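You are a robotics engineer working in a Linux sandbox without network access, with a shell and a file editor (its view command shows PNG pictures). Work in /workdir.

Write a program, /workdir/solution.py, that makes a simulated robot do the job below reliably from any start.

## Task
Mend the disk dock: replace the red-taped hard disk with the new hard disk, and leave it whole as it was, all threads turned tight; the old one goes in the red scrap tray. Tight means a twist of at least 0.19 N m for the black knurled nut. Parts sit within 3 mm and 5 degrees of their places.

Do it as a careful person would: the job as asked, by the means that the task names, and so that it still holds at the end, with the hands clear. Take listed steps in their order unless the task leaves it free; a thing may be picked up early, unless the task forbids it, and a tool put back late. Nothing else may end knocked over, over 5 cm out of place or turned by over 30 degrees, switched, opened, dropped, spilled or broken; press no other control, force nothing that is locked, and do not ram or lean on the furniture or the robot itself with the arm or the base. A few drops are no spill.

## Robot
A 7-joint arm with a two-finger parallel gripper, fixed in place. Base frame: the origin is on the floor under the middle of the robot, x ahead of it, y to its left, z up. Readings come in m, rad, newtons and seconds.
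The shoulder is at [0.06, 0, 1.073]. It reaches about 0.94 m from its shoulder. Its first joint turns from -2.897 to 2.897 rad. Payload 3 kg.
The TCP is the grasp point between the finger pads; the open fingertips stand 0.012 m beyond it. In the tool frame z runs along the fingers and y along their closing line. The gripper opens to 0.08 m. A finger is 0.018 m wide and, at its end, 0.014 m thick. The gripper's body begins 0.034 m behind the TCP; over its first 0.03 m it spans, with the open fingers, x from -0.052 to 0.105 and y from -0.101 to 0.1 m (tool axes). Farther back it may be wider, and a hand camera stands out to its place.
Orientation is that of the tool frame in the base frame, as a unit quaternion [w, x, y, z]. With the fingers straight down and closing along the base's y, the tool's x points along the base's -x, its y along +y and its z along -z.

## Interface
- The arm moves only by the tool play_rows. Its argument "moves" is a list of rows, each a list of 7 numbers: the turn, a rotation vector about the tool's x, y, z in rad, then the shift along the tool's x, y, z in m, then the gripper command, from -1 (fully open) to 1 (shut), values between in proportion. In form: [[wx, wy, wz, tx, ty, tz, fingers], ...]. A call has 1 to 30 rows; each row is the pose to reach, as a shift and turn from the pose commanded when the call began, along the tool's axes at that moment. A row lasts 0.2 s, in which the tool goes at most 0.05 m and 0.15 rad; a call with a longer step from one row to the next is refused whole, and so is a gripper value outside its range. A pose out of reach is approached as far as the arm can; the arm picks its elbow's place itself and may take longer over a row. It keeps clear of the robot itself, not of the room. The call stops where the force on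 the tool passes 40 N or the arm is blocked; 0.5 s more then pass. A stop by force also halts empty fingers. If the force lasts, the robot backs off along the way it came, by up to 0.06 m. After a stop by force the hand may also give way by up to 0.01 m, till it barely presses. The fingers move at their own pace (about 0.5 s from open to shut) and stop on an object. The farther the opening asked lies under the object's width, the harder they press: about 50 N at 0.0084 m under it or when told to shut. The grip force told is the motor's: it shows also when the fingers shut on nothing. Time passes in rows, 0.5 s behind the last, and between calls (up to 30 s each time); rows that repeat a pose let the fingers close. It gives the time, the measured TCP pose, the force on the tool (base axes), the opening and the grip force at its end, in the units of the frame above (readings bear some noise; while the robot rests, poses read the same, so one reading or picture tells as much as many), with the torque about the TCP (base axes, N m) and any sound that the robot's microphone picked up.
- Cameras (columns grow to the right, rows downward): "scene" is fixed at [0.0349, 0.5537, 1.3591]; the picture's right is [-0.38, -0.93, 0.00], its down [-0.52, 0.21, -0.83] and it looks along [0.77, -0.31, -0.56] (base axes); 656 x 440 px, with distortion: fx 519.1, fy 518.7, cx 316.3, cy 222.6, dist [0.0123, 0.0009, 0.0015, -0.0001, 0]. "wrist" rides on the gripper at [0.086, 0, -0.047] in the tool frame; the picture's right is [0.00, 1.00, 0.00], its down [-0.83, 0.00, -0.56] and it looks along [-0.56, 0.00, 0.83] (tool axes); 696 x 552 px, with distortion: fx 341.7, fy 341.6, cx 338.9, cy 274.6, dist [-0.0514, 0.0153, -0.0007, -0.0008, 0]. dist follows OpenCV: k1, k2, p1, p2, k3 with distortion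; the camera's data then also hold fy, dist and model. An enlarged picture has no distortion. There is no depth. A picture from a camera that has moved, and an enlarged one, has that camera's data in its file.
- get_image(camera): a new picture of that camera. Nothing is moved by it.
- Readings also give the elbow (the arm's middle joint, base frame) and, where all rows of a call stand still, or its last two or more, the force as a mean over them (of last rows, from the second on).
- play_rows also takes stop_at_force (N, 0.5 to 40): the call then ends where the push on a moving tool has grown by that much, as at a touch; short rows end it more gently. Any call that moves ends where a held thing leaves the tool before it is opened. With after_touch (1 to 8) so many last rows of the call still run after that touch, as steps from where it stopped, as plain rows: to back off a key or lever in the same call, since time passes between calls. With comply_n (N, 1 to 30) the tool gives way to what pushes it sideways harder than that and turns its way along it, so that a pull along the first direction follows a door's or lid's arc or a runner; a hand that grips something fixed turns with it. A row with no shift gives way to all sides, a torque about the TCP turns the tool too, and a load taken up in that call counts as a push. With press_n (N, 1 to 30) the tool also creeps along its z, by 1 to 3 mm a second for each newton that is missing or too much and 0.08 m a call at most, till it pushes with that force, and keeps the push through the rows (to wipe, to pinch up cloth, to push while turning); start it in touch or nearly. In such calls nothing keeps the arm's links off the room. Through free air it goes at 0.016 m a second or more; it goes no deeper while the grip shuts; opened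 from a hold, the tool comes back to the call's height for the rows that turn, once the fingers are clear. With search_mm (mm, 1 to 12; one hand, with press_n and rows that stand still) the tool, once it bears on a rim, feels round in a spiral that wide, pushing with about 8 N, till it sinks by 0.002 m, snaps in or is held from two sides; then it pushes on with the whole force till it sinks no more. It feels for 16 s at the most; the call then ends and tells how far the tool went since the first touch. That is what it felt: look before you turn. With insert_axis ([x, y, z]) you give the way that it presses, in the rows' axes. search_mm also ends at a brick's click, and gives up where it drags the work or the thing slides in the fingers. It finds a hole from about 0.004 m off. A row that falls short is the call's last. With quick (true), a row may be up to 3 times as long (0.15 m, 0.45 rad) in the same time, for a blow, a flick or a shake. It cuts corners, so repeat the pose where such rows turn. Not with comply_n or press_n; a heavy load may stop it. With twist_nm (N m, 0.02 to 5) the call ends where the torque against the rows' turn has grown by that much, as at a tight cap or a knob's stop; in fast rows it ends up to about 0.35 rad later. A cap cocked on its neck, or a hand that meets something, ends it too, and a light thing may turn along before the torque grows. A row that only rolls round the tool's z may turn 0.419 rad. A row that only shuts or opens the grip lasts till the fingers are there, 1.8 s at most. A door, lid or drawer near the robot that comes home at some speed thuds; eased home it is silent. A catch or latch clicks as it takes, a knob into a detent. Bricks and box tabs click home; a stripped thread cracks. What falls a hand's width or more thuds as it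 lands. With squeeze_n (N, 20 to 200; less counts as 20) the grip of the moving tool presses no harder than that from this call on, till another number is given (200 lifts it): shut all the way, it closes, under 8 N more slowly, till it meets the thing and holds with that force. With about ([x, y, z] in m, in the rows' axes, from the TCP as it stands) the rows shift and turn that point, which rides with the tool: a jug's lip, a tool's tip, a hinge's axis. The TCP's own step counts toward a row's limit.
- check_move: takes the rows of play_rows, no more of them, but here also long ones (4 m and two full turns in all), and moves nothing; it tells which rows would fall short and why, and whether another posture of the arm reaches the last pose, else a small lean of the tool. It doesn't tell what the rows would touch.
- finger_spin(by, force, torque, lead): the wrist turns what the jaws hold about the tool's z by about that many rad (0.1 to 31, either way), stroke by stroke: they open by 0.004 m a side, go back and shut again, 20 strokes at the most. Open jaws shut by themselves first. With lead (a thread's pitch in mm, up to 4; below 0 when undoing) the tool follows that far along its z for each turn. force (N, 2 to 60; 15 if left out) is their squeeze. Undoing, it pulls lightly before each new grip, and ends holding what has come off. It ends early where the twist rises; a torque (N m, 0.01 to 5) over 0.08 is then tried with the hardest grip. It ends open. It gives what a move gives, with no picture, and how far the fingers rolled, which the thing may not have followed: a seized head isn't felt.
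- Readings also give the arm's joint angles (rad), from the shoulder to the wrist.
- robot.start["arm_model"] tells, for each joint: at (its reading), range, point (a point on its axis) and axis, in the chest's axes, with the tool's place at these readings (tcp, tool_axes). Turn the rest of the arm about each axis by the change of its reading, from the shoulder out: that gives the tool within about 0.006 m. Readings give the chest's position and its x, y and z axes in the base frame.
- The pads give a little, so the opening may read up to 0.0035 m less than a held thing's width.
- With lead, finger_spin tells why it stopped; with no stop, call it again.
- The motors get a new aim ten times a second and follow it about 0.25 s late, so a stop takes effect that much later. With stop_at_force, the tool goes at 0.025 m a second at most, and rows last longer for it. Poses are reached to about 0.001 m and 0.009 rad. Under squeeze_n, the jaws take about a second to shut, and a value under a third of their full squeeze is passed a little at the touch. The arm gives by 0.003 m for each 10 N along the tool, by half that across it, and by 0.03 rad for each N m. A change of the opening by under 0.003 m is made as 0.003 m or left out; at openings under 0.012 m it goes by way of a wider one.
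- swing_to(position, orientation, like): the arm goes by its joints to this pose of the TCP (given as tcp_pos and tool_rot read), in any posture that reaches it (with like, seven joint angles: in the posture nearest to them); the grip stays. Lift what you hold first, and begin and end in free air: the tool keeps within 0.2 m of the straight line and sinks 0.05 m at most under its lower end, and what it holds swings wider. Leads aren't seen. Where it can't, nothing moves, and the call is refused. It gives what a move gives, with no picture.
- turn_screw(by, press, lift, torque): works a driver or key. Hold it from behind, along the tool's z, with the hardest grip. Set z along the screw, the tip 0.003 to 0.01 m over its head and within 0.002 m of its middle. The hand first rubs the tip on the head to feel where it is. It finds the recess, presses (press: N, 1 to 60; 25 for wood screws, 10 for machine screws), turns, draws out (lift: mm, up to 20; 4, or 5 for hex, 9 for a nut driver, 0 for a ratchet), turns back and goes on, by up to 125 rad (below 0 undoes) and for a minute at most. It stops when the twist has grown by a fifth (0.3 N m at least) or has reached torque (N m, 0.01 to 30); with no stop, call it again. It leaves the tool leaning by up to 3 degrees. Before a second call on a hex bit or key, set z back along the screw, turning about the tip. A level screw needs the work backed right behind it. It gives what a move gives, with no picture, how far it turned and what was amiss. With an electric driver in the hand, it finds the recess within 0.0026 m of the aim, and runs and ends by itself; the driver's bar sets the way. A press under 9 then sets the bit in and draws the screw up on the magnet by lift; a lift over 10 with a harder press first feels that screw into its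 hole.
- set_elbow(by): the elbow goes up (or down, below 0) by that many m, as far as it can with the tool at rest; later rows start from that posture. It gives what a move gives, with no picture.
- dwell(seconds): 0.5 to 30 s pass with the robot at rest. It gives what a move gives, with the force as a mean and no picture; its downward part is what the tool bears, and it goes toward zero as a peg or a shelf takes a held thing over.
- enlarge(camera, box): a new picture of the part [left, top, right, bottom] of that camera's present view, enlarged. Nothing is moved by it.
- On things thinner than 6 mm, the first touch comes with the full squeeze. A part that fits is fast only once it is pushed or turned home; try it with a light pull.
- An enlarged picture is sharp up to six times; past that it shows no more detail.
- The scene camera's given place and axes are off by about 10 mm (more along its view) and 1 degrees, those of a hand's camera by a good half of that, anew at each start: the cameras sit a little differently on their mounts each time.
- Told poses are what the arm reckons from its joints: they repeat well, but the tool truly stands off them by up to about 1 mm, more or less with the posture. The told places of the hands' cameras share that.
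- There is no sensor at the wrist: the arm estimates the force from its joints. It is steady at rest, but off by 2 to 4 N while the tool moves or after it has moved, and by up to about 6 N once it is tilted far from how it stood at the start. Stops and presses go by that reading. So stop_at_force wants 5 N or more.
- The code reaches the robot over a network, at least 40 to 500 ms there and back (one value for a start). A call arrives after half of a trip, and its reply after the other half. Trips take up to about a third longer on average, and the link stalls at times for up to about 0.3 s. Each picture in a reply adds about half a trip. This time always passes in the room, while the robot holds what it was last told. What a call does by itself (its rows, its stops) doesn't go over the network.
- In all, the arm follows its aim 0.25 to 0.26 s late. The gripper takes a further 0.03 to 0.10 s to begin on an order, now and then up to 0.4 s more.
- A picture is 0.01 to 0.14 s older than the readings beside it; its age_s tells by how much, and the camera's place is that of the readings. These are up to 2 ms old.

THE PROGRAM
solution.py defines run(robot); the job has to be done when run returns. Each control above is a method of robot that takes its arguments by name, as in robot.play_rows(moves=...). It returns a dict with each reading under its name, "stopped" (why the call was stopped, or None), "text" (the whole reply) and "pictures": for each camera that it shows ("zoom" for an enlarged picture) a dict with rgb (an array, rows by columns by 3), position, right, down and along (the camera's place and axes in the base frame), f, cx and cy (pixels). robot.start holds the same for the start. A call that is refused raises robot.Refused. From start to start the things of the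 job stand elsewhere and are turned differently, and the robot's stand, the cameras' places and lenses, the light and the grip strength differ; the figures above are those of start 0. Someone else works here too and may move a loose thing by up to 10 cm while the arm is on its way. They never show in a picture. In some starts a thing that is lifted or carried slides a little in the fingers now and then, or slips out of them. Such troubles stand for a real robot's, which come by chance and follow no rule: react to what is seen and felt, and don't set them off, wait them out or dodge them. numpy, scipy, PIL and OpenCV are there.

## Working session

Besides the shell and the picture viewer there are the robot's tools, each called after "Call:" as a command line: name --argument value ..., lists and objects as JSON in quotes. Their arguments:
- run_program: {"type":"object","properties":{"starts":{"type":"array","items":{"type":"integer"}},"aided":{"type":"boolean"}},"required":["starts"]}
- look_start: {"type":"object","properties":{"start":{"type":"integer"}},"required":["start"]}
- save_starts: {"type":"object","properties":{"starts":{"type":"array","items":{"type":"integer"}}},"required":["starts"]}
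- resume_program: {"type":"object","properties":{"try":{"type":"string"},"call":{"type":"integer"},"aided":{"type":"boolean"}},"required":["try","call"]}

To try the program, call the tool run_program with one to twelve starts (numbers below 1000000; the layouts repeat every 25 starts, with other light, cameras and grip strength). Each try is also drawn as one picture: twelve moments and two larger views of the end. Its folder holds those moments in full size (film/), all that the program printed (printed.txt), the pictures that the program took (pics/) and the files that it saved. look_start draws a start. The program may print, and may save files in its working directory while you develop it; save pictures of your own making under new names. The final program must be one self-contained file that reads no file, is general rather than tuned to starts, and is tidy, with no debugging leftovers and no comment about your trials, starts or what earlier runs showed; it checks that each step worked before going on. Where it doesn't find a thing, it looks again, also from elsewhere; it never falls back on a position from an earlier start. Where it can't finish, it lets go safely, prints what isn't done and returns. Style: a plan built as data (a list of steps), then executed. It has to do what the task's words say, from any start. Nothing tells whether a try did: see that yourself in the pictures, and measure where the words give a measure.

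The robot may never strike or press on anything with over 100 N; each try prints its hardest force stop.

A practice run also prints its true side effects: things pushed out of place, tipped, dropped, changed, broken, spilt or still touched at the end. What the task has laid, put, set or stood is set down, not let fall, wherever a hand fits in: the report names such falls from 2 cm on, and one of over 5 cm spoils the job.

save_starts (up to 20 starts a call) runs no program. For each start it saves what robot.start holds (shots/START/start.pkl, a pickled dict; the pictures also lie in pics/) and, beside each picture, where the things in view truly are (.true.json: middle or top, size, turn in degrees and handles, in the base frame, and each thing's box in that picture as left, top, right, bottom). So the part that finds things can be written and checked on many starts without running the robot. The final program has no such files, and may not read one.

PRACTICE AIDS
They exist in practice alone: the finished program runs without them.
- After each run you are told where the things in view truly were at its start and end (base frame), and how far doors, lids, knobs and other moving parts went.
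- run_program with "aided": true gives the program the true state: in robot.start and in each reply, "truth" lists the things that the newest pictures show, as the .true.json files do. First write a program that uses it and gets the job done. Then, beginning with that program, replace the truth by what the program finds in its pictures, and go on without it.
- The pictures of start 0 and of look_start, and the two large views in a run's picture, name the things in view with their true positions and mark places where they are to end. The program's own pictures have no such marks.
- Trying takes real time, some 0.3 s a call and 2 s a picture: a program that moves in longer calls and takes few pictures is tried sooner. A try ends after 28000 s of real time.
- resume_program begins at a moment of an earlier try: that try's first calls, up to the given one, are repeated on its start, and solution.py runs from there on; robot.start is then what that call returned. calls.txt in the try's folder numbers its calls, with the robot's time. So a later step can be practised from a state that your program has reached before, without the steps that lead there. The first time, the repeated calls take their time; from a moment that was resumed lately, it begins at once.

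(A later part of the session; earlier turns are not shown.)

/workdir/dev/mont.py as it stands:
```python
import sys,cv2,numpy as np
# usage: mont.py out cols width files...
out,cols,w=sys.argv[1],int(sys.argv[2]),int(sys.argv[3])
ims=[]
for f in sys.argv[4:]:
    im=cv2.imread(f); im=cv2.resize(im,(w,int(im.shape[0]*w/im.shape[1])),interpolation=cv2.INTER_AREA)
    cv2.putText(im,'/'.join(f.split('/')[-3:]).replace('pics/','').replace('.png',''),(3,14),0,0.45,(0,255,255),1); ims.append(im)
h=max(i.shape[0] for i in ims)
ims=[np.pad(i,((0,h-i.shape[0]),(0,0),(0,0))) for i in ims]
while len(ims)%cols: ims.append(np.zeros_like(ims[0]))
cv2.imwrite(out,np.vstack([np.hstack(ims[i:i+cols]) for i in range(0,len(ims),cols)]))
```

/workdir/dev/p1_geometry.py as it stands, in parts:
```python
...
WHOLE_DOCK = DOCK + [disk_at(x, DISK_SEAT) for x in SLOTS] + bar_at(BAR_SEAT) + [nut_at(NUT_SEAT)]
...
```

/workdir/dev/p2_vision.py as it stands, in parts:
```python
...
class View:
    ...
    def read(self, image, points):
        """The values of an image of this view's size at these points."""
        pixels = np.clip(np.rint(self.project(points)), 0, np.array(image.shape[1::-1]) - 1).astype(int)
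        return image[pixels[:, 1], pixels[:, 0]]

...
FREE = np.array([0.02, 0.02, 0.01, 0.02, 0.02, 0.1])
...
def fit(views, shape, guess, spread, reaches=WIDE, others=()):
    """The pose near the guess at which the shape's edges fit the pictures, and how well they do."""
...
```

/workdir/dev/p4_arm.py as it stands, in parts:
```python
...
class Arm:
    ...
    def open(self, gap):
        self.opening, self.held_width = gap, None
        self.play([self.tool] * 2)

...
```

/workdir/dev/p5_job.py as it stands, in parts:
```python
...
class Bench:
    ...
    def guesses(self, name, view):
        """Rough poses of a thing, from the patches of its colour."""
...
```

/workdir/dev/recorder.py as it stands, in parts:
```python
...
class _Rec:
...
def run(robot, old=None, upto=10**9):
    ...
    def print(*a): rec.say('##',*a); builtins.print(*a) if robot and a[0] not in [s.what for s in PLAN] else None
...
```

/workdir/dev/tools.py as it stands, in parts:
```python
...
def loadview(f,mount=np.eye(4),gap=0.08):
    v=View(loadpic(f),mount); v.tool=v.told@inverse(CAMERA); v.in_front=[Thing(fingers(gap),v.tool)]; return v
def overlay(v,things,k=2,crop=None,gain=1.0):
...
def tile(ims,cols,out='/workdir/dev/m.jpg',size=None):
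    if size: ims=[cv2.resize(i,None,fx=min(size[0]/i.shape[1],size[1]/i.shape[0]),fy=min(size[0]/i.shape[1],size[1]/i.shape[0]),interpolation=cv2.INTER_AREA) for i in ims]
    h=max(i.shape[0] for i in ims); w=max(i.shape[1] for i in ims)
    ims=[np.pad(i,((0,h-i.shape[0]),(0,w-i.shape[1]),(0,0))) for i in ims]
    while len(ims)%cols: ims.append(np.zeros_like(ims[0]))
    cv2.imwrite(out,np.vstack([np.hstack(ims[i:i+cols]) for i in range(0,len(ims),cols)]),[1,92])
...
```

Call:
run_program --starts '[3,6,7,8,9,10,11,12,13,14,15,16]' --aided true

```text
start 3: the program ran to its end; ended at 579 s after 195 calls; force stops 0; side effects: none; picture: runs/012_start3/film.png
truly, at the start (base frame, m): disk dock middle [0.61, 0.381, 0.807], turned -30.0 degrees; blue hold-down bar middle [0.61, 0.381, 0.861], turned -30.0 degrees; hard disk middle [0.552, 0.414, 0.804], turned -30.0 degrees; hard disk middle [0.751, 0.251, 0.796], turned -60.0 degrees; hard disk middle [0.634, 0.368, 0.804], turned -30.0 degrees; hard disk middle [0.667, 0.349, 0.804], turned -30.0 degrees; black knurled nut middle [0.61, 0.381, 0.876], turned -30.0 degrees; red-taped hard disk middle [0.585, 0.395, 0.804], turned -30.0 degrees; red scrap tray top [0.433, 0.523, 0.744], turned -45.0 degrees; disk holder middle [0.751, 0.251, 0.756], turned -60.0 degrees
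truly, at the end (base frame, m): disk dock middle [0.61, 0.382, 0.807], turned -30.0 degrees; blue hold-down bar middle [0.609, 0.381, 0.861], turned -30.0 degrees; hard disk middle [0.552, 0.414, 0.804], turned -30.0 degrees; hard disk middle [0.585, 0.395, 0.804], turned -30.0 degrees; hard disk middle [0.634, 0.368, 0.804], turned -30.0 degrees; hard disk middle [0.667, 0.349, 0.804], turned -30.0 degrees; black knurled nut middle [0.61, 0.382, 0.876], turned 141.0 degrees; red-taped hard disk middle [0.435, 0.523, 0.751], turned 6.0 degrees; red scrap tray top [0.434, 0.522, 0.744], turned -45.0 degrees; disk holder middle [0.751, 0.251, 0.756], turned -60.0 degrees; leaflet middle [0.853, 0.481, 0.873], turned -49.0 degrees; red scrap tray middle [0.434, 0.522, 0.755], turned -45.0 degrees

start 6: the program ran to its end; ended at 577 s after 190 calls; force stops 0; side effects: none; picture: runs/012_start6/film.png
truly, at the start (base frame, m): disk dock middle [0.287, 0.665, 0.807], turned 45.0 degrees; blue hold-down bar middle [0.287, 0.665, 0.861], turned 45.0 degrees; hard disk middle [0.24, 0.618, 0.804], turned 45.0 degrees; hard disk middle [0.48, 0.746, 0.796], turned -6.0 degrees; hard disk middle [0.306, 0.685, 0.804], turned 45.0 degrees; hard disk middle [0.333, 0.712, 0.804], turned 45.0 degrees; black knurled nut middle [0.287, 0.665, 0.876], turned 45.0 degrees; red-taped hard disk middle [0.267, 0.645, 0.804], turned 45.0 degrees; red scrap tray top [0.037, 0.676, 0.744], turned 0.0 degrees
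truly, at the end (base frame, m): disk dock middle [0.287, 0.665, 0.807], turned 45.0 degrees; blue hold-down bar middle [0.287, 0.665, 0.861], turned 45.0 degrees; hard disk middle [0.24, 0.618, 0.804], turned 45.0 degrees; hard disk middle [0.267, 0.645, 0.804], turned 45.0 degrees; hard disk middle [0.307, 0.685, 0.804], turned 45.0 degrees; hard disk middle [0.333, 0.711, 0.804], turned 45.0 degrees; black knurled nut middle [0.287, 0.665, 0.876], turned 22.0 degrees; red-taped hard disk middle [0.037, 0.676, 0.751], turned -178.0 degrees; red scrap tray top [0.037, 0.676, 0.744], turned 0.0 degrees; disk holder middle [0.48, 0.746, 0.756], turned -6.0 degrees; red scrap tray middle [0.037, 0.676, 0.755], turned 0.0 degrees; leaflet middle [0.192, 0.993, 0.873], turned -8.0 degrees

start 7: the program ran to its end; ended at 320 s after 118 calls; force stops 0; side effects: none; picture: runs/012_start7/film.png
truly, at the start (base frame, m): disk dock middle [0.19, 0.77, 0.807], turned -20.0 degrees; blue hold-down bar middle [0.19, 0.77, 0.861], turned -20.0 degrees; hard disk middle [0.128, 0.793, 0.804], turned -20.0 degrees; hard disk middle [0.368, 0.821, 0.796], turned 6.0 degrees; hard disk middle [0.216, 0.76, 0.804], turned -20.0 degrees; hard disk middle [0.252, 0.747, 0.804], turned -20.0 degrees; black knurled nut middle [0.19, 0.77, 0.876], turned -20.0 degrees; red-taped hard disk middle [0.164, 0.78, 0.804], turned -20.0 degrees; red scrap tray top [-0.013, 0.726, 0.744], turned 0.0 degrees
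truly, at the end (base frame, m): disk dock middle [0.19, 0.77, 0.807], turned -20.0 degrees; blue hold-down bar middle [0.37, 0.62, 0.746], turned 180.0 degrees; hard disk middle [0.128, 0.793, 0.804], turned -20.0 degrees; hard disk middle [0.368, 0.821, 0.796], turned 6.0 degrees; hard disk middle [0.216, 0.76, 0.804], turned -20.0 degrees; hard disk middle [0.252, 0.747, 0.804], turned -20.0 degrees; black knurled nut middle [0.17, 0.619, 0.749], turned 179.0 degrees; red-taped hard disk middle [-0.015, 0.727, 0.751], turned 110.0 degrees; red scrap tray top [-0.013, 0.726, 0.744], turned 0.0 degrees; disk holder middle [0.368, 0.821, 0.756], turned 6.0 degrees; leaflet middle [0.166, 1.065, 0.873], turned -15.0 degrees; red scrap tray middle [-0.013, 0.726, 0.755], turned 0.0 degrees; white tray middle [0.681, 0.756, 0.758], turned 0.0 degrees
CRASH Trouble('the new disk is out of reach')

start 8: the program ran to its end; ended at 10 s after 8 calls; force stops 0; side effects: none; picture: runs/012_start8/film.png
truly, at the start (base frame, m): disk dock middle [0.209, 0.671, 0.807], turned 34.0 degrees; blue hold-down bar middle [0.209, 0.671, 0.861], turned 34.0 degrees; hard disk middle [0.154, 0.635, 0.804], turned 34.0 degrees; hard disk middle [0.439, 0.699, 0.796], turned -36.0 degrees; hard disk middle [0.232, 0.687, 0.804], turned 34.0 degrees; hard disk middle [0.263, 0.708, 0.804], turned 34.0 degrees; black knurled nut middle [0.209, 0.671, 0.876], turned 34.0 degrees; red-taped hard disk middle [0.185, 0.656, 0.804], turned 34.0 degrees; red scrap tray top [-0.013, 0.676, 0.744], turned 0.0 degrees
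truly, at the end (base frame, m): disk dock middle [0.209, 0.671, 0.807], turned 34.0 degrees; blue hold-down bar middle [0.209, 0.671, 0.861], turned 34.0 degrees; hard disk middle [0.154, 0.635, 0.804], turned 34.0 degrees; hard disk middle [0.439, 0.699, 0.796], turned -36.0 degrees; hard disk middle [0.232, 0.687, 0.804], turned 34.0 degrees; hard disk middle [0.263, 0.708, 0.804], turned 34.0 degrees; black knurled nut middle [0.209, 0.671, 0.876], turned 34.0 degrees; red-taped hard disk middle [0.185, 0.656, 0.804], turned 34.0 degrees; red scrap tray top [-0.013, 0.676, 0.744], turned 0.0 degrees; red scrap tray middle [-0.013, 0.676, 0.755], turned 0.0 degrees
CRASH Trouble('the arm does not reach where it should')

start 9: the program ran to its end; ended at 566 s after 198 calls; force stops 0; side effects: none; picture: runs/012_start9/film.png
truly, at the start (base frame, m): disk dock middle [0.615, 0.353, 0.807], turned -55.0 degrees; blue hold-down bar middle [0.615, 0.353, 0.861], turned -55.0 degrees; hard disk middle [0.577, 0.407, 0.804], turned -55.0 degrees; hard disk middle [0.85, 0.319, 0.796], turned -71.0 degrees; hard disk middle [0.631, 0.33, 0.804], turned -55.0 degrees; hard disk middle [0.653, 0.299, 0.804], turned -55.0 degrees; black knurled nut middle [0.615, 0.353, 0.876], turned -55.0 degrees; red-taped hard disk middle [0.599, 0.376, 0.804], turned -55.0 degrees; red scrap tray top [0.469, 0.558, 0.744], turned -45.0 degrees
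truly, at the end (base frame, m): disk dock middle [0.615, 0.353, 0.807], turned -55.0 degrees; blue hold-down bar middle [0.615, 0.353, 0.861], turned -55.0 degrees; hard disk middle [0.577, 0.407, 0.804], turned -55.0 degrees; hard disk middle [0.599, 0.376, 0.804], turned -55.0 degrees; hard disk middle [0.631, 0.33, 0.804], turned -55.0 degrees; hard disk middle [0.653, 0.299, 0.804], turned -55.0 degrees; black knurled nut middle [0.615, 0.353, 0.876], turned 123.0 degrees; red-taped hard disk middle [0.47, 0.559, 0.751], turned -13.0 degrees; red scrap tray top [0.469, 0.558, 0.744], turned -45.0 degrees; disk holder middle [0.85, 0.319, 0.756], turned -71.0 degrees; red scrap tray middle [0.469, 0.558, 0.755], turned -45.0 degrees; leaflet middle [0.783, 0.669, 0.873], turned -62.0 degrees

start 10: the program ran to its end; ended at 301 s after 101 calls; force stops 0; side effects: disks failed is still touched; picture: runs/012_start10/film.png
truly, at the start (base frame, m): disk dock middle [0.281, 0.642, 0.807], turned -24.0 degrees; blue hold-down bar middle [0.281, 0.642, 0.861], turned -24.0 degrees; hard disk middle [0.22, 0.669, 0.804], turned -24.0 degrees; hard disk middle [0.387, 0.435, 0.796], turned -15.0 degrees; hard disk middle [0.306, 0.63, 0.804], turned -24.0 degrees; hard disk middle [0.341, 0.615, 0.804], turned -24.0 degrees; black knurled nut middle [0.281, 0.642, 0.876], turned -24.0 degrees; red-taped hard disk middle [0.255, 0.653, 0.804], turned -24.0 degrees; red scrap tray top [0.151, 0.805, 0.744], turned -45.0 degrees; disk holder middle [0.387, 0.435, 0.756], turned -15.0 degrees; red scrap tray middle [0.151, 0.805, 0.755], turned -45.0 degrees
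truly, at the end (base frame, m): disk dock middle [0.281, 0.642, 0.807], turned -24.0 degrees; blue hold-down bar middle [0.551, 0.571, 0.746], turned -120.0 degrees; hard disk middle [0.22, 0.669, 0.804], turned -24.0 degrees; hard disk middle [0.387, 0.435, 0.796], turned -15.0 degrees; hard disk middle [0.306, 0.631, 0.804], turned -24.0 degrees; hard disk middle [0.341, 0.615, 0.804], turned -24.0 degrees; black knurled nut middle [0.041, 0.732, 0.749], turned 147.0 degrees; red-taped hard disk middle [0.28, 0.687, 0.955], turned -96.0 degrees; red scrap tray top [0.151, 0.805, 0.744], turned -45.0 degrees; leaflet middle [0.432, 0.884, 0.873], turned -43.0 degrees; red scrap tray middle [0.151, 0.805, 0.755], turned -45.0 degrees; disk holder middle [0.387, 0.435, 0.756], turned -15.0 degrees
CRASH Trouble('the hand has no room at the scrap tray')

start 11: the program ran to its end; ended at 28 s after 17 calls; force stops 0; side effects: none; picture: runs/012_start11/film.png
truly, at the start (base frame, m): disk dock middle [0.423, 0.637, 0.807], turned 78.0 degrees; blue hold-down bar middle [0.423, 0.637, 0.861], turned 78.0 degrees; hard disk middle [0.41, 0.573, 0.804], turned 78.0 degrees; hard disk middle [0.592, 0.599, 0.796], turned -10.0 degrees; hard disk middle [0.429, 0.665, 0.804], turned 78.0 degrees; hard disk middle [0.437, 0.702, 0.804], turned 78.0 degrees; black knurled nut middle [0.423, 0.637, 0.876], turned 78.0 degrees; red-taped hard disk middle [0.418, 0.61, 0.804], turned 78.0 degrees; red scrap tray top [0.187, 0.626, 0.744], turned 0.0 degrees
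truly, at the end (base frame, m): disk dock middle [0.423, 0.637, 0.807], turned 78.0 degrees; blue hold-down bar middle [0.423, 0.637, 0.861], turned 78.0 degrees; hard disk middle [0.41, 0.573, 0.804], turned 78.0 degrees; hard disk middle [0.592, 0.599, 0.796], turned -10.0 degrees; hard disk middle [0.429, 0.665, 0.804], turned 78.0 degrees; hard disk middle [0.437, 0.702, 0.804], turned 78.0 degrees; black knurled nut middle [0.423, 0.637, 0.876], turned 78.0 degrees; red-taped hard disk middle [0.418, 0.61, 0.804], turned 78.0 degrees; red scrap tray top [0.187, 0.626, 0.744], turned 0.0 degrees; disk holder middle [0.592, 0.599, 0.756], turned -10.0 degrees; leaflet middle [0.5, 0.92, 0.873], turned 4.0 degrees; red scrap tray middle [0.187, 0.626, 0.755], turned 0.0 degrees
CRASH Trouble('the disks in the dock cannot be told apart')

start 12: the program ran to its end; ended at 10 s after 8 calls; force stops 0; side effects: none; picture: runs/012_start12/film.png
truly, at the start (base frame, m): disk dock middle [0.197, 0.747, 0.807], turned 32.0 degrees; blue hold-down bar middle [0.197, 0.747, 0.861], turned 32.0 degrees; hard disk middle [0.142, 0.711, 0.804], turned 32.0 degrees; hard disk middle [0.432, 0.795, 0.796], turned -31.0 degrees; hard disk middle [0.221, 0.762, 0.804], turned 32.0 degrees; hard disk middle [0.253, 0.782, 0.804], turned 32.0 degrees; black knurled nut middle [0.197, 0.747, 0.876], turned 32.0 degrees; red-taped hard disk middle [0.174, 0.732, 0.804], turned 32.0 degrees; red scrap tray top [-0.013, 0.726, 0.744], turned 0.0 degrees
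truly, at the end (base frame, m): disk dock middle [0.197, 0.747, 0.807], turned 32.0 degrees; blue hold-down bar middle [0.197, 0.747, 0.861], turned 32.0 degrees; hard disk middle [0.142, 0.711, 0.804], turned 32.0 degrees; hard disk middle [0.432, 0.795, 0.796], turned -31.0 degrees; hard disk middle [0.221, 0.762, 0.804], turned 32.0 degrees; hard disk middle [0.253, 0.782, 0.804], turned 32.0 degrees; black knurled nut middle [0.197, 0.747, 0.876], turned 32.0 degrees; red-taped hard disk middle [0.174, 0.732, 0.804], turned 32.0 degrees; red scrap tray top [-0.013, 0.726, 0.744], turned 0.0 degrees
CRASH Trouble('the arm does not reach where it should')

start 13: the program ran to its end; ended at 31 s after 17 calls; force stops 0; side effects: none; picture: runs/012_start13/film.png
truly, at the start (base frame, m): disk dock middle [0.331, 0.674, 0.807], turned -26.0 degrees; blue hold-down bar middle [0.331, 0.674, 0.861], turned -26.0 degrees; hard disk middle [0.271, 0.703, 0.804], turned -26.0 degrees; hard disk middle [0.532, 0.576, 0.796], turned -1.0 degrees; hard disk middle [0.356, 0.662, 0.804], turned -26.0 degrees; hard disk middle [0.39, 0.646, 0.804], turned -26.0 degrees; black knurled nut middle [0.331, 0.674, 0.876], turned -26.0 degrees; red-taped hard disk middle [0.306, 0.687, 0.804], turned -26.0 degrees; red scrap tray top [0.087, 0.676, 0.744], turned 0.0 degrees
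truly, at the end (base frame, m): disk dock middle [0.331, 0.674, 0.807], turned -26.0 degrees; blue hold-down bar middle [0.331, 0.674, 0.861], turned -26.0 degrees; hard disk middle [0.271, 0.703, 0.804], turned -26.0 degrees; hard disk middle [0.532, 0.576, 0.796], turned -1.0 degrees; hard disk middle [0.356, 0.662, 0.804], turned -26.0 degrees; hard disk middle [0.39, 0.646, 0.804], turned -26.0 degrees; black knurled nut middle [0.331, 0.674, 0.876], turned -26.0 degrees; red-taped hard disk middle [0.306, 0.687, 0.804], turned -26.0 degrees; red scrap tray top [0.087, 0.676, 0.744], turned 0.0 degrees; disk holder middle [0.532, 0.576, 0.756], turned -1.0 degrees; red scrap tray middle [0.087, 0.676, 0.755], turned 0.0 degrees; leaflet middle [0.29, 0.997, 0.873], turned 2.0 degrees
CRASH Trouble('the dock cannot be measured')

start 14: the program ran to its end; ended at 384 s after 194 calls; force stops 0; side effects: none; picture: runs/012_start14/film.png
truly, at the start (base frame, m): disk dock middle [0.216, 0.736, 0.807], turned -58.0 degrees; blue hold-down bar middle [0.216, 0.736, 0.861], turned -58.0 degrees; hard disk middle [0.18, 0.792, 0.804], turned -58.0 degrees; hard disk middle [0.374, 0.751, 0.796], turned 16.0 degrees; hard disk middle [0.231, 0.712, 0.804], turned -58.0 degrees; hard disk middle [0.251, 0.68, 0.804], turned -58.0 degrees; black knurled nut middle [0.216, 0.736, 0.876], turned -58.0 degrees; red-taped hard disk middle [0.201, 0.759, 0.804], turned -58.0 degrees; red scrap tray top [-0.013, 0.726, 0.744], turned 0.0 degrees
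truly, at the end (base frame, m): disk dock middle [0.216, 0.736, 0.807], turned -58.0 degrees; blue hold-down bar middle [0.216, 0.736, 0.861], turned -57.0 degrees; hard disk middle [0.18, 0.792, 0.804], turned -58.0 degrees; hard disk middle [0.201, 0.759, 0.804], turned -58.0 degrees; hard disk middle [0.231, 0.712, 0.804], turned -58.0 degrees; hard disk middle [0.251, 0.68, 0.804], turned -58.0 degrees; black knurled nut middle [0.458, 0.622, 0.749], turned 135.0 degrees; red-taped hard disk middle [-0.012, 0.718, 0.751], turned -71.0 degrees; red scrap tray top [-0.013, 0.726, 0.744], turned 0.0 degrees; disk holder middle [0.374, 0.751, 0.756], turned 16.0 degrees; white tray middle [0.681, 0.756, 0.758], turned 0.0 degrees
CRASH Trouble('it slipped out of the fingers')

start 15: the program ran to its end; ended at 596 s after 183 calls; force stops 0; side effects: none; picture: runs/012_start15/film.png
truly, at the start (base frame, m): disk dock middle [0.261, 0.671, 0.807], turned 31.0 degrees; blue hold-down bar middle [0.261, 0.671, 0.861], turned 31.0 degrees; hard disk middle [0.205, 0.637, 0.804], turned 31.0 degrees; hard disk middle [0.454, 0.707, 0.796], turned 19.0 degrees; hard disk middle [0.286, 0.685, 0.804], turned 31.0 degrees; hard disk middle [0.318, 0.704, 0.804], turned 31.0 degrees; black knurled nut middle [0.261, 0.671, 0.876], turned 31.0 degrees; red-taped hard disk middle [0.237, 0.657, 0.804], turned 31.0 degrees; red scrap tray top [0.037, 0.726, 0.744], turned 0.0 degrees; disk holder middle [0.454, 0.707, 0.756], turned 19.0 degrees
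truly, at the end (base frame, m): disk dock middle [0.261, 0.671, 0.807], turned 31.0 degrees; blue hold-down bar middle [0.262, 0.671, 0.861], turned 31.0 degrees; hard disk middle [0.205, 0.637, 0.804], turned 31.0 degrees; hard disk middle [0.237, 0.657, 0.804], turned 31.0 degrees; hard disk middle [0.286, 0.685, 0.804], turned 31.0 degrees; hard disk middle [0.318, 0.704, 0.804], turned 31.0 degrees; black knurled nut middle [0.261, 0.671, 0.876], turned 9.0 degrees; red-taped hard disk middle [0.037, 0.726, 0.751], turned -178.0 degrees; red scrap tray top [0.037, 0.726, 0.744], turned 0.0 degrees; disk holder middle [0.454, 0.707, 0.756], turned 19.0 degrees; red scrap tray middle [0.037, 0.726, 0.755], turned 0.0 degrees; leaflet middle [0.229, 1.077, 0.873], turned 10.0 degrees

start 16: the program ran to its end; ended at 326 s after 96 calls; force stops 0; side effects: disks failed is still touched; picture: runs/012_start16/film.png
truly, at the start (base frame, m): disk dock middle [0.556, 0.364, 0.807], turned -67.0 degrees; blue hold-down bar middle [0.556, 0.364, 0.861], turned -67.0 degrees; hard disk middle [0.53, 0.424, 0.804], turned -67.0 degrees; hard disk middle [0.592, 0.181, 0.796], turned -101.0 degrees; hard disk middle [0.567, 0.338, 0.804], turned -67.0 degrees; hard disk middle [0.582, 0.303, 0.804], turned -67.0 degrees; black knurled nut middle [0.556, 0.364, 0.876], turned -67.0 degrees; red-taped hard disk middle [0.545, 0.389, 0.804], turned -67.0 degrees; red scrap tray top [0.576, 0.563, 0.744], turned -90.0 degrees; disk holder middle [0.592, 0.181, 0.756], turned -101.0 degrees
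truly, at the end (base frame, m): disk dock middle [0.556, 0.364, 0.807], turned -67.0 degrees; blue hold-down bar middle [0.715, 0.072, 0.746], turned -180.0 degrees; hard disk middle [0.53, 0.424, 0.804], turned -67.0 degrees; hard disk middle [0.592, 0.181, 0.796], turned -101.0 degrees; hard disk middle [0.567, 0.338, 0.804], turned -67.0 degrees; hard disk middle [0.582, 0.303, 0.804], turned -67.0 degrees; black knurled nut middle [0.476, 0.092, 0.749], turned 131.0 degrees; red-taped hard disk middle [0.611, 0.392, 0.955], turned -133.0 degrees; red scrap tray top [0.576, 0.563, 0.744], turned -90.0 degrees; leaflet middle [0.814, 0.425, 0.873], turned -97.0 degrees; red scrap tray middle [0.576, 0.563, 0.755], turned -90.0 degrees; disk holder middle [0.592, 0.181, 0.756], turned -101.0 degrees
CRASH Trouble('the hand has no room at the scrap tray')
```

```bash
cd /workdir; dev/lg 012_start8 11; dev/lg 012_start14 8; python3 - <<'E'
import pickle
r=pickle.load(open('/workdir/runs/012_start8/rec.pkl','rb'))
for e in r[:4]: print(e[2]['joint angles'],e[2]['tcp_pos'],e[2]['tool_rot'])
print(r[0][2]['arm_model'])
E
cat > /tmp/t.py <<'E'
exec(open('/workdir/dev/tools.py').read())
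ims=[]
for r in ('012_start13','012_start11'):
  rec=run(None,'/workdir/runs/'+r); b=rec.bench; pr([l for l in rec.lines if 'side' in l])
  for f in sorted(glob.glob(f'runs/{r}/pics/*wrist.png'))[2:]:
    v=loadview(f)
    gs=b.guesses('dock',v)[:3]
    fs=[fit([v],WHOLE_DOCK,g,FREE) for g in gs]
    pr(f,[round(q,2) for p,q in fs])
    ims.append(overlay(v,[(WHOLE_DOCK,max(fs,key=lambda x:x[1])[0])] if fs else [],2,'auto',1.3))
tile(ims,5,size=(400,330))
E
python3 /tmp/t.py
```

```text
1 p12} t 3.4 [-0.065, 0.4394, 1.1289] F [-0.8, -0.1, 0.4] g 0.0801 q7 0.517   
2 p8} t 4.8 [-0.0253, 0.4638, 1.1226] F [0.1, -1.1, -0.3] g 0.0801 q7 0.258   
3 p7} t 5.6 [-0.0241, 0.4645, 1.1228] F [0.0, -0.6, -0.5] g 0.0801 q7 0.258   
4 p7} t 6.5 [-0.0243, 0.4644, 1.1229] F [0.0, -0.6, -0.4] g 0.0801 q7 0.258   
5 p7} t 7.3 [-0.0243, 0.4644, 1.1229] F [0.0, -0.6, -0.4] g 0.0801 q7 0.258   
6 p7} t 8.1 [-0.0243, 0.4645, 1.1229] F [0.0, -0.6, -0.4] g 0.0801 q7 0.258   
7 p7} t 8.9 [-0.0243, 0.4644, 1.1229] F [0.0, -0.6, -0.5] g 0.0801 q7 0.258   
8 p7} t 9.8 [-0.0243, 0.4645, 1.1229] F [0.0, -0.6, -0.6] g 0.0801 q7 0.258   
run:1308 run:1245 survey_dock:1018 find_dock:1010 overview:805 look_at:801 travel:788 move:685
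## CRASH Trouble('the arm does not reach where it should')
cpu 0.642294245
190 p1} t 378.6 [0.4558, 0.6255, 0.7824] F [0.1, -0.4, -0.2] g 0.0399 q7 -0.419   
   spot nut True [0.96] [0.4567 0.6263 0.7484] y-90.2 t0.0
192 p6, sf: 8} t 380.6 [0.4555, 0.6244, 0.7537] F [0.8, -0.9, -0.3] g 0.0399 q7 -0.403   
193 p3, squeeze_n: 200} t 382.0 [0.4555, 0.6244, 0.7536] F [0.8, -0.9, -0.3] g 0.0242 q7 -0.403   
194 p5} t 383.6 [0.456, 0.6246, 0.9183] F [-0.1, -1.7, -0.9] g 0.0 q7 -0.428 STOP 5: the held thing left the tool; the commanded pose is now the measured one HEARD thud 
run:1308 run:1245 refit_nut:1213 approach:857 travel:780 rise:774 move:679 play:660
## CRASH Trouble('it slipped out of the fingers')
cpu 10.449007528000001
[1.049, -0.642, 0.871, 2.246, 0.487, 1.37, 1.703] [-0.17, 0.3735, 1.1459] [0.0, 0.0, 1.0, 0.0]
[0.033, -1.433, 1.011, 2.091, 1.114, 2.03, 0.517] [-0.065, 0.4394, 1.1289] [-0.012, -0.212, 0.977, -0.03]
[-0.126, -1.468, 1.021, 2.039, 1.157, 2.073, 0.258] [-0.0253, 0.4638, 1.1226] [-0.019, -0.289, 0.956, -0.038]
[-0.126, -1.468, 1.023, 2.037, 1.157, 2.072, 0.258] [-0.0241, 0.4645, 1.1228] [-0.019, -0.29, 0.956, -0.037]
{'at': [1.04824, -0.6428, 0.87162, 2.24589, 0.4873, 1.37043, 1.70414], 'range': [[-2.86234, 2.86234], [-1.72788, 1.72788], [-2.86234, 2.86234], [0.10472, 3.03687], [-2.86234, 2.86234], [-0.57596, 3.12414], [-3.64774, 2.07694]], 'point': [[0.06, 0.0, 0.0], [0.06, 0.0, 0.0], [-0.0345, -0.1642, 0.2529], [-0.068, -0.0958, 0.2848], [-0.1582, 0.2864, 0.2798], [-0.1582, 0.2864, 0.2798], [-0.1698, 0.3737, 0.1728]], 'axis': [[0.0, 0.0, 1.0], [-0.8665, 0.4991, 0.0], [-0.2992, -0.5195, 0.8004], [-0.8635, -0.2096, -0.4588], [-0.13, 0.9713, -0.199], [-0.9912, -0.1326, 0.0001], [0.0, -0.0001, -1.0]], 'slides': [False, False, False, False, False, False, False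], 'tcp': [-0.1699, 0.3736, 0.0728], 'tool_axes': [[-1.0, 0.0003, 0.0], [0.0003, 1.0, -0.0001], [0.0, -0.0001, -1.0]]}
[]
runs/012_start13/pics/005_wrist.png [np.float64(0.95), np.float64(0.95)]
runs/012_start13/pics/007_wrist.png [np.float64(0.26), np.float64(0.26)]
runs/012_start13/pics/009_wrist.png [np.float64(0.95), np.float64(0.35)]
runs/012_start13/pics/012_wrist.png [np.float64(0.95), np.float64(0.97), np.float64(0.07)]
runs/012_start13/pics/015_wrist.png [np.float64(0.96), np.float64(0.95)]
runs/012_start13/pics/019_wrist.png [np.float64(0.26), np.float64(0.27)]
runs/012_start13/pics/022_wrist.png [np.float64(0.97), np.float64(0.97), np.float64(0.23)]
['   side 0']
runs/012_start11/pics/005_wrist.png [np.float64(0.91), np.float64(0.91), np.float64(0.27)]
runs/012_start11/pics/007_wrist.png [np.float64(0.91), np.float64(0.91), np.float64(0.91)]
runs/012_start11/pics/009_wrist.png [np.float64(0.98), np.float64(0.98), np.float64(0.27)]
runs/012_start11/pics/012_wrist.png [np.float64(0.98), np.float64(0.98), np.float64(0.36)]
runs/012_start11/pics/014_wrist.png [np.float64(0.92), np.float64(0.92)]
runs/012_start11/pics/018_wrist.png [np.float64(0.95), np.float64(0.2), np.float64(0.23)]
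runs/012_start11/pics/020_wrist.png [np.float64(0.97), np.float64(0.97), np.float64(0.27)]
```

View /workdir/dev/m.jpg

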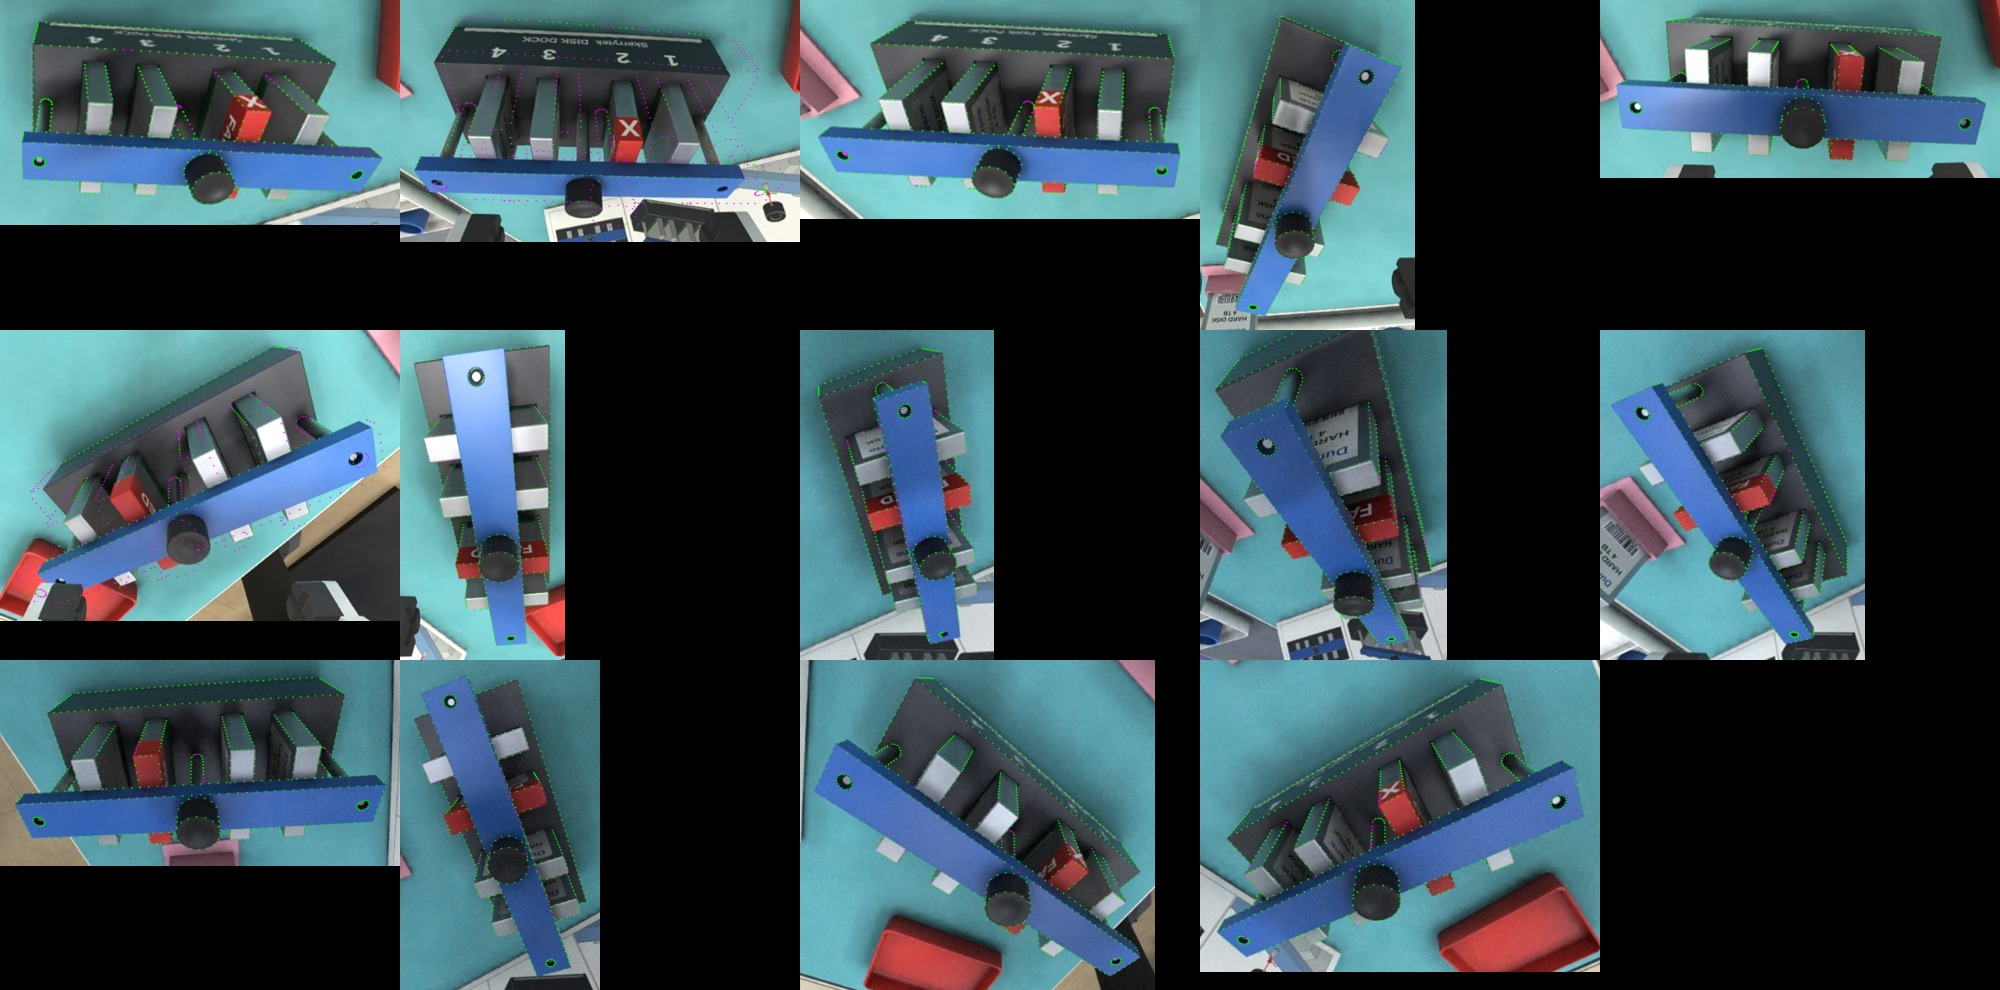

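```bash
cd /workdir && python3 - <<'E'
import pickle,numpy as np
for i in range(25):
    s=pickle.load(open(f'/workdir/shots/{i}/start.pkl','rb'))
    print(i,np.round(s['pictures']['scene']['position'],2),np.round(s['tcp_pos'],2),np.round(s['joint angles'],1))
E
python3 dev/mont.py dev/m.jpg 3 660 $(ls runs/012_start8/film/* | tail -1) $(ls runs/012_start10/film/* | tail -1) $(ls runs/012_start16/film/* | tail -1) $(ls runs/012_start7/film/* | tail -1) $(ls runs/012_start10/pics/*wrist.png | sed -n 2p) $(ls runs/012_start16/pics/*wrist.png | sed -n 2p)
```

```text
0 [0.03 0.55 1.36] [0.37 0.18 1.09] [ 0.5 -0.6  0.   2.6  0.   1.2  0.5]
1 [1.11 0.3  1.49] [0.06 0.51 1.13] [ 1.  -0.2  0.5  2.1  0.1  1.2  1.5]
2 [0.74 0.24 1.45] [0.01 0.41 1.12] [ 1.  -0.6  0.6  2.4  0.3  1.2  1.4]
3 [ 0.69 -0.32  1.35] [0.53 0.15 1.13] [ 0.3 -0.2  0.   2.1  0.   1.2  0.3]
4 [-0.09  0.71  1.38] [0.34 0.27 1.11] [ 1.1 -0.5 -0.3  2.5 -0.1  1.2  0.9]
5 [-0.27  0.28  1.59] [0.41 0.25 1.07] [ 0.6 -0.4  0.   2.4  0.   1.1  0.6]
6 [0.78 0.18 1.35] [0.18 0.44 1.12] [ 1.3 -0.3  0.   2.3  0.   1.2  1.3]
7 [-0.44  0.45  1.39] [0.14 0.51 1.11] [ 1.4 -0.1  0.1  2.1  0.   1.2  1.4]
8 [0.64 0.41 1.67] [-0.17  0.37  1.15] [ 1.  -0.6  0.9  2.2  0.5  1.4  1.7]
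9 [ 0.35 -0.31  1.44] [0.09 0.42 1.08] [ 1.3 -0.4  0.2  2.5  0.1  1.1  1.4]
10 [ 0.27 -0.31  1.6 ] [0.16 0.51 1.08] [ 1.4 -0.1  0.   2.1  0.   1.1  1.4]
11 [1.01 0.29 1.46] [0.42 0.3  1.09] [ 0.7 -0.3  0.   2.3  0.   1.1  0.7]
12 [0.64 0.04 1.39] [-0.13  0.37  1.15] [ 1.  -0.8  0.8  2.3  0.6  1.4  1.6]
13 [-0.91  0.08  1.74] [0.15 0.37 1.08] [ 1.3 -0.5  0.   2.6  0.   1.1  1.3]
14 [-0.42  0.28  1.47] [0.34 0.34 1.12] [ 0.9 -0.4  0.   2.3  0.   1.2  0.9]
15 [0.73 0.44 1.55] [0.38 0.41 1.06] [ 0.9 -0.1  0.   2.2  0.   1.   0.9]
16 [0.37 0.86 1.55] [0.41 0.17 1.14] [ 0.4 -0.5  0.1  2.4  0.   1.3  0.4]
17 [0.71 0.33 1.53] [0.14 0.46 1.12] [ 1.4 -0.3  0.   2.2  0.   1.2  1.4]
18 [0.48 0.07 1.51] [0.19 0.5  1.08] [ 1.3 -0.1  0.   2.1  0.   1.1  1.3]
19 [ 0.29 -0.25  1.62] [0.35 0.44 1.09] [ 1.  -0.1  0.   2.1  0.   1.1  1. ]
20 [1.03 0.01 1.63] [0.4  0.25 1.11] [ 0.6 -0.4  0.   2.4  0.   1.2  0.6]
21 [0.71 0.47 1.52] [-0.14  0.52  1.05] [ 2.   0.  -0.1  2.1  0.   1.   1.9]
22 [ 0.65 -0.39  1.34] [0.37 0.03 1.08] [ 0.3 -0.8 -0.2  2.7 -0.2  1.2  0.2]
23 [ 0.49 -0.08  1.47] [0.36 0.32 1.08] [ 0.8 -0.3  0.   2.4  0.   1.1  0.8]
24 [0.71 0.37 1.49] [0.19 0.35 1.08] [ 1.2 -0.6  0.   2.6  0.   1.1  1.2]
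```

View /workdir/dev/m.jpg

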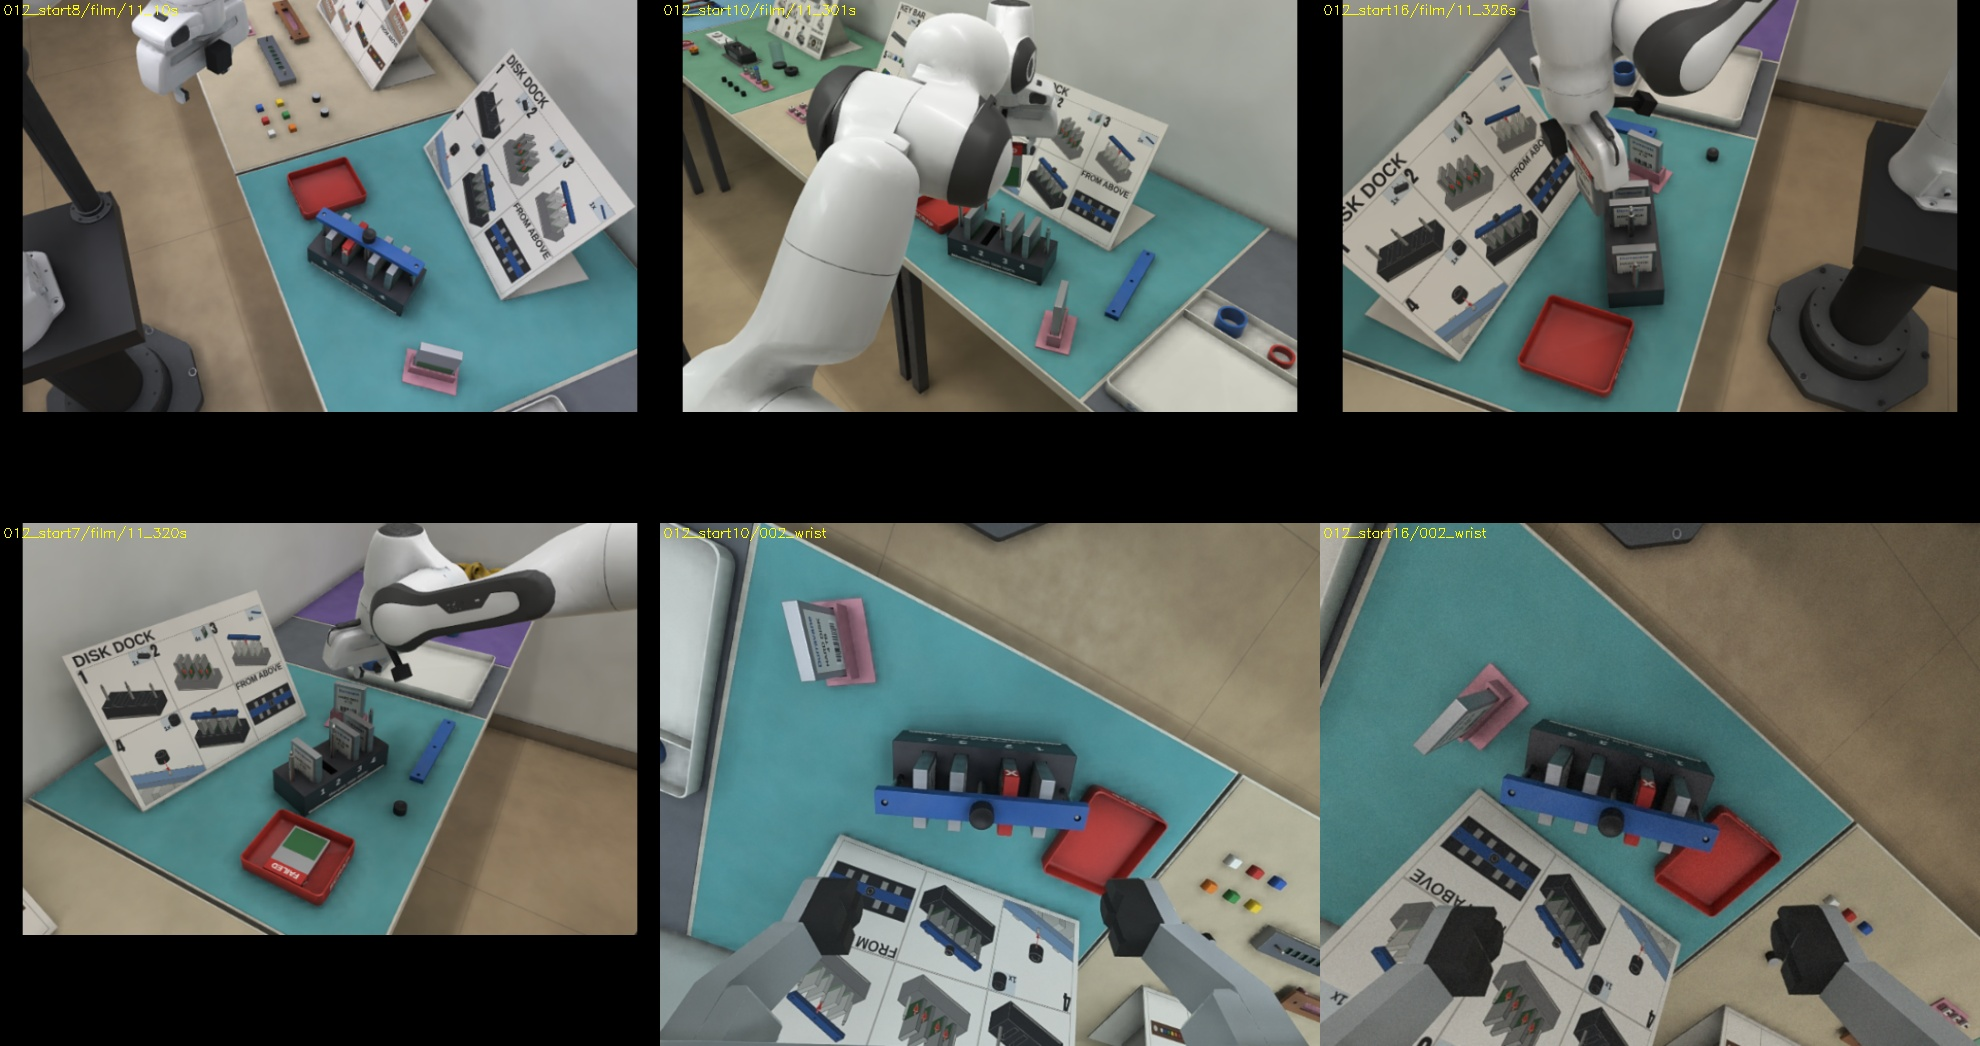

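```bash
cd /workdir && cat > solution.py <<'E'
import numpy as np
def run(robot):
    def tr():
        t=robot.get_image(camera='wrist')['truth']
        return [(x['name'][:8],x['centre'][2],x['yaw']) for x in t if x['name'] in('black knurled nut','disk dock')], [x for x in t if 'nut' in x['name']][:0]
    print(tr())
    print([x for x in robot.get_image(camera='wrist')['truth'] if 'knurled' in x['name']])
    r=robot.play_rows(moves=[[0,0,0,0,0,0,1]]*4,squeeze_n=200); print('shut',r['wrist_torque'],r['joint angles'][6])
    for i in range(8):
        r=robot.play_rows(moves=[[0,0,-0.02,0,0,0,1]]*2); print('undo',r['wrist_torque'][2],r['joint angles'][6],tr()[0] if i%2 else '')
    r=robot.play_rows(moves=[[0,0,-0.1*k,0,0,0,1] for k in range(1,12)]); print(r['wrist_torque'][2],tr())
    for i in range(12):
        r=robot.play_rows(moves=[[0,0,0.1,0,0,0,1]]*2); print('do',r['wrist_torque'][2],r['joint angles'][6],end='; ')
    print(tr())
    r=robot.play_rows(moves=[[0,0,-0.1*k,0,0,0,1] for k in range(1,15)]); print(r['wrist_torque'][2],tr())
    for tq in (0.1,0.19,0.25,0.32,0.4,0.5,0.65,0.8,1.0):
        r=robot.finger_spin(by=3,lead=1.0,torque=tq)
        print(tq,r['stopped'],r.get('heard'),r['fingers rolled'],r['strokes'],tr()[0])
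E
```

```text
(no output)
```

Call:
resume_program --try "010_start0" --call 183 --aided true

```text
start 0: the program ran to its end; ended at 808 s after 50 calls; force stops 0; side effects: none; picture: runs/013_start0/film.png
truly, at the start (base frame, m): disk dock middle [0.737, 0.29, 0.807], turned -98.0 degrees; blue hold-down bar middle [0.737, 0.29, 0.861], turned -98.0 degrees; hard disk middle [0.746, 0.356, 0.804], turned -98.0 degrees; hard disk middle [0.804, 0.087, 0.796], turned -75.0 degrees; hard disk middle [0.734, 0.263, 0.804], turned -98.0 degrees; hard disk middle [0.728, 0.225, 0.804], turned -98.0 degrees; black knurled nut middle [0.737, 0.29, 0.876], turned -98.0 degrees; red-taped hard disk middle [0.741, 0.318, 0.804], turned -98.0 degrees; red scrap tray top [0.575, 0.452, 0.744], turned -45.0 degrees
truly, at the end (base frame, m): disk dock middle [0.737, 0.29, 0.807], turned -97.0 degrees; blue hold-down bar middle [0.737, 0.291, 0.861], turned -97.0 degrees; hard disk middle [0.745, 0.356, 0.804], turned -97.0 degrees; hard disk middle [0.74, 0.318, 0.804], turned -97.0 degrees; hard disk middle [0.733, 0.263, 0.804], turned -97.0 degrees; hard disk middle [0.728, 0.225, 0.804], turned -97.0 degrees; black knurled nut middle [0.737, 0.29, 0.876], turned 60.0 degrees; red-taped hard disk middle [0.574, 0.454, 0.751], turned 76.0 degrees; red scrap tray top [0.575, 0.452, 0.744], turned -45.0 degrees; disk holder middle [0.804, 0.087, 0.756], turned -75.0 degrees; red scrap tray middle [0.575, 0.452, 0.755], turned -45.0 degrees; leaflet middle [0.971, 0.52, 0.873], turned -62.0 degrees
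([('disk doc', 0.807, -97.0), ('black kn', 0.876, 57.0)], [])
[{'name': 'black knurled nut', 'centre': [0.737, 0.29, 0.876], 'size': [0.025, 0.025, 0.018], 'yaw': 57.0, 'tilt': 0, 'foot_top_z': [0.867, 0.885]}]
shut [-0.06, -0.3, -0.11] -0.77
undo -0.35 -0.775 
undo -0.31 -0.796 [('disk doc', 0.807, -97.0), ('black kn', 0.876, 58.0)]
undo -0.38 -0.813 
undo -0.33 -0.834 [('disk doc', 0.807, -97.0), ('black kn', 0.876, 60.0)]
undo -0.24 -0.853 
undo -0.25 -0.873 [('disk doc', 0.807, -97.0), ('black kn', 0.876, 63.0)]
undo -0.3 -0.892 
undo -0.24 -0.911 [('disk doc', 0.807, -97.0), ('black kn', 0.876, 65.0)]
0.09 ([('disk doc', 0.807, -97.0), ('black kn', 0.876, 128.0)], [])
do -0.01 -1.843; do 0.06 -1.751; do 0.0 -1.662; do -0.01 -1.564; do 0.02 -1.471; do 0.04 -1.382; do 0.0 -1.288; do 0.06 -1.196; do 0.16 -1.105; do 0.13 -1.018; do 0.05 -0.922; do 0.06 -0.836; ([('disk doc', 0.807, -97.0), ('black kn', 0.876, 61.0)], [])
-0.1 ([('disk doc', 0.807, -97.0), ('black kn', 0.876, 140.0)], [])
0.1 the twist at the wrist rose to the torque asked for None 1.1 3 [('disk doc', 0.807, -97.0), ('black kn', 0.876, 75.0)]
0.19 the twist at the wrist rose to the torque asked for None 0.017 2 [('disk doc', 0.807, -97.0), ('black kn', 0.876, 68.0)]
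0.25 the twist at the wrist rose to the torque asked for None 0.017 2 [('disk doc', 0.807, -97.0), ('black kn', 0.876, 62.0)]
0.32 None None 3.002 3 [('disk doc', 0.807, -97.0), ('black kn', 0.876, 61.0)]
0.4 None None 3.002 3 [('disk doc', 0.807, -97.0), ('black kn', 0.876, 61.0)]
0.5 None None 3.002 2 [('disk doc', 0.807, -97.0), ('black kn', 0.876, 60.0)]
0.65 None None 3.002 3 [('disk doc', 0.807, -97.0), ('black kn', 0.876, 60.0)]
0.8 None None 3.002 3 [('disk doc', 0.807, -97.0), ('black kn', 0.876, 60.0)]
1.0 None None 3.002 3 [('disk doc', 0.807, -97.0), ('black kn', 0.876, 60.0)]
```

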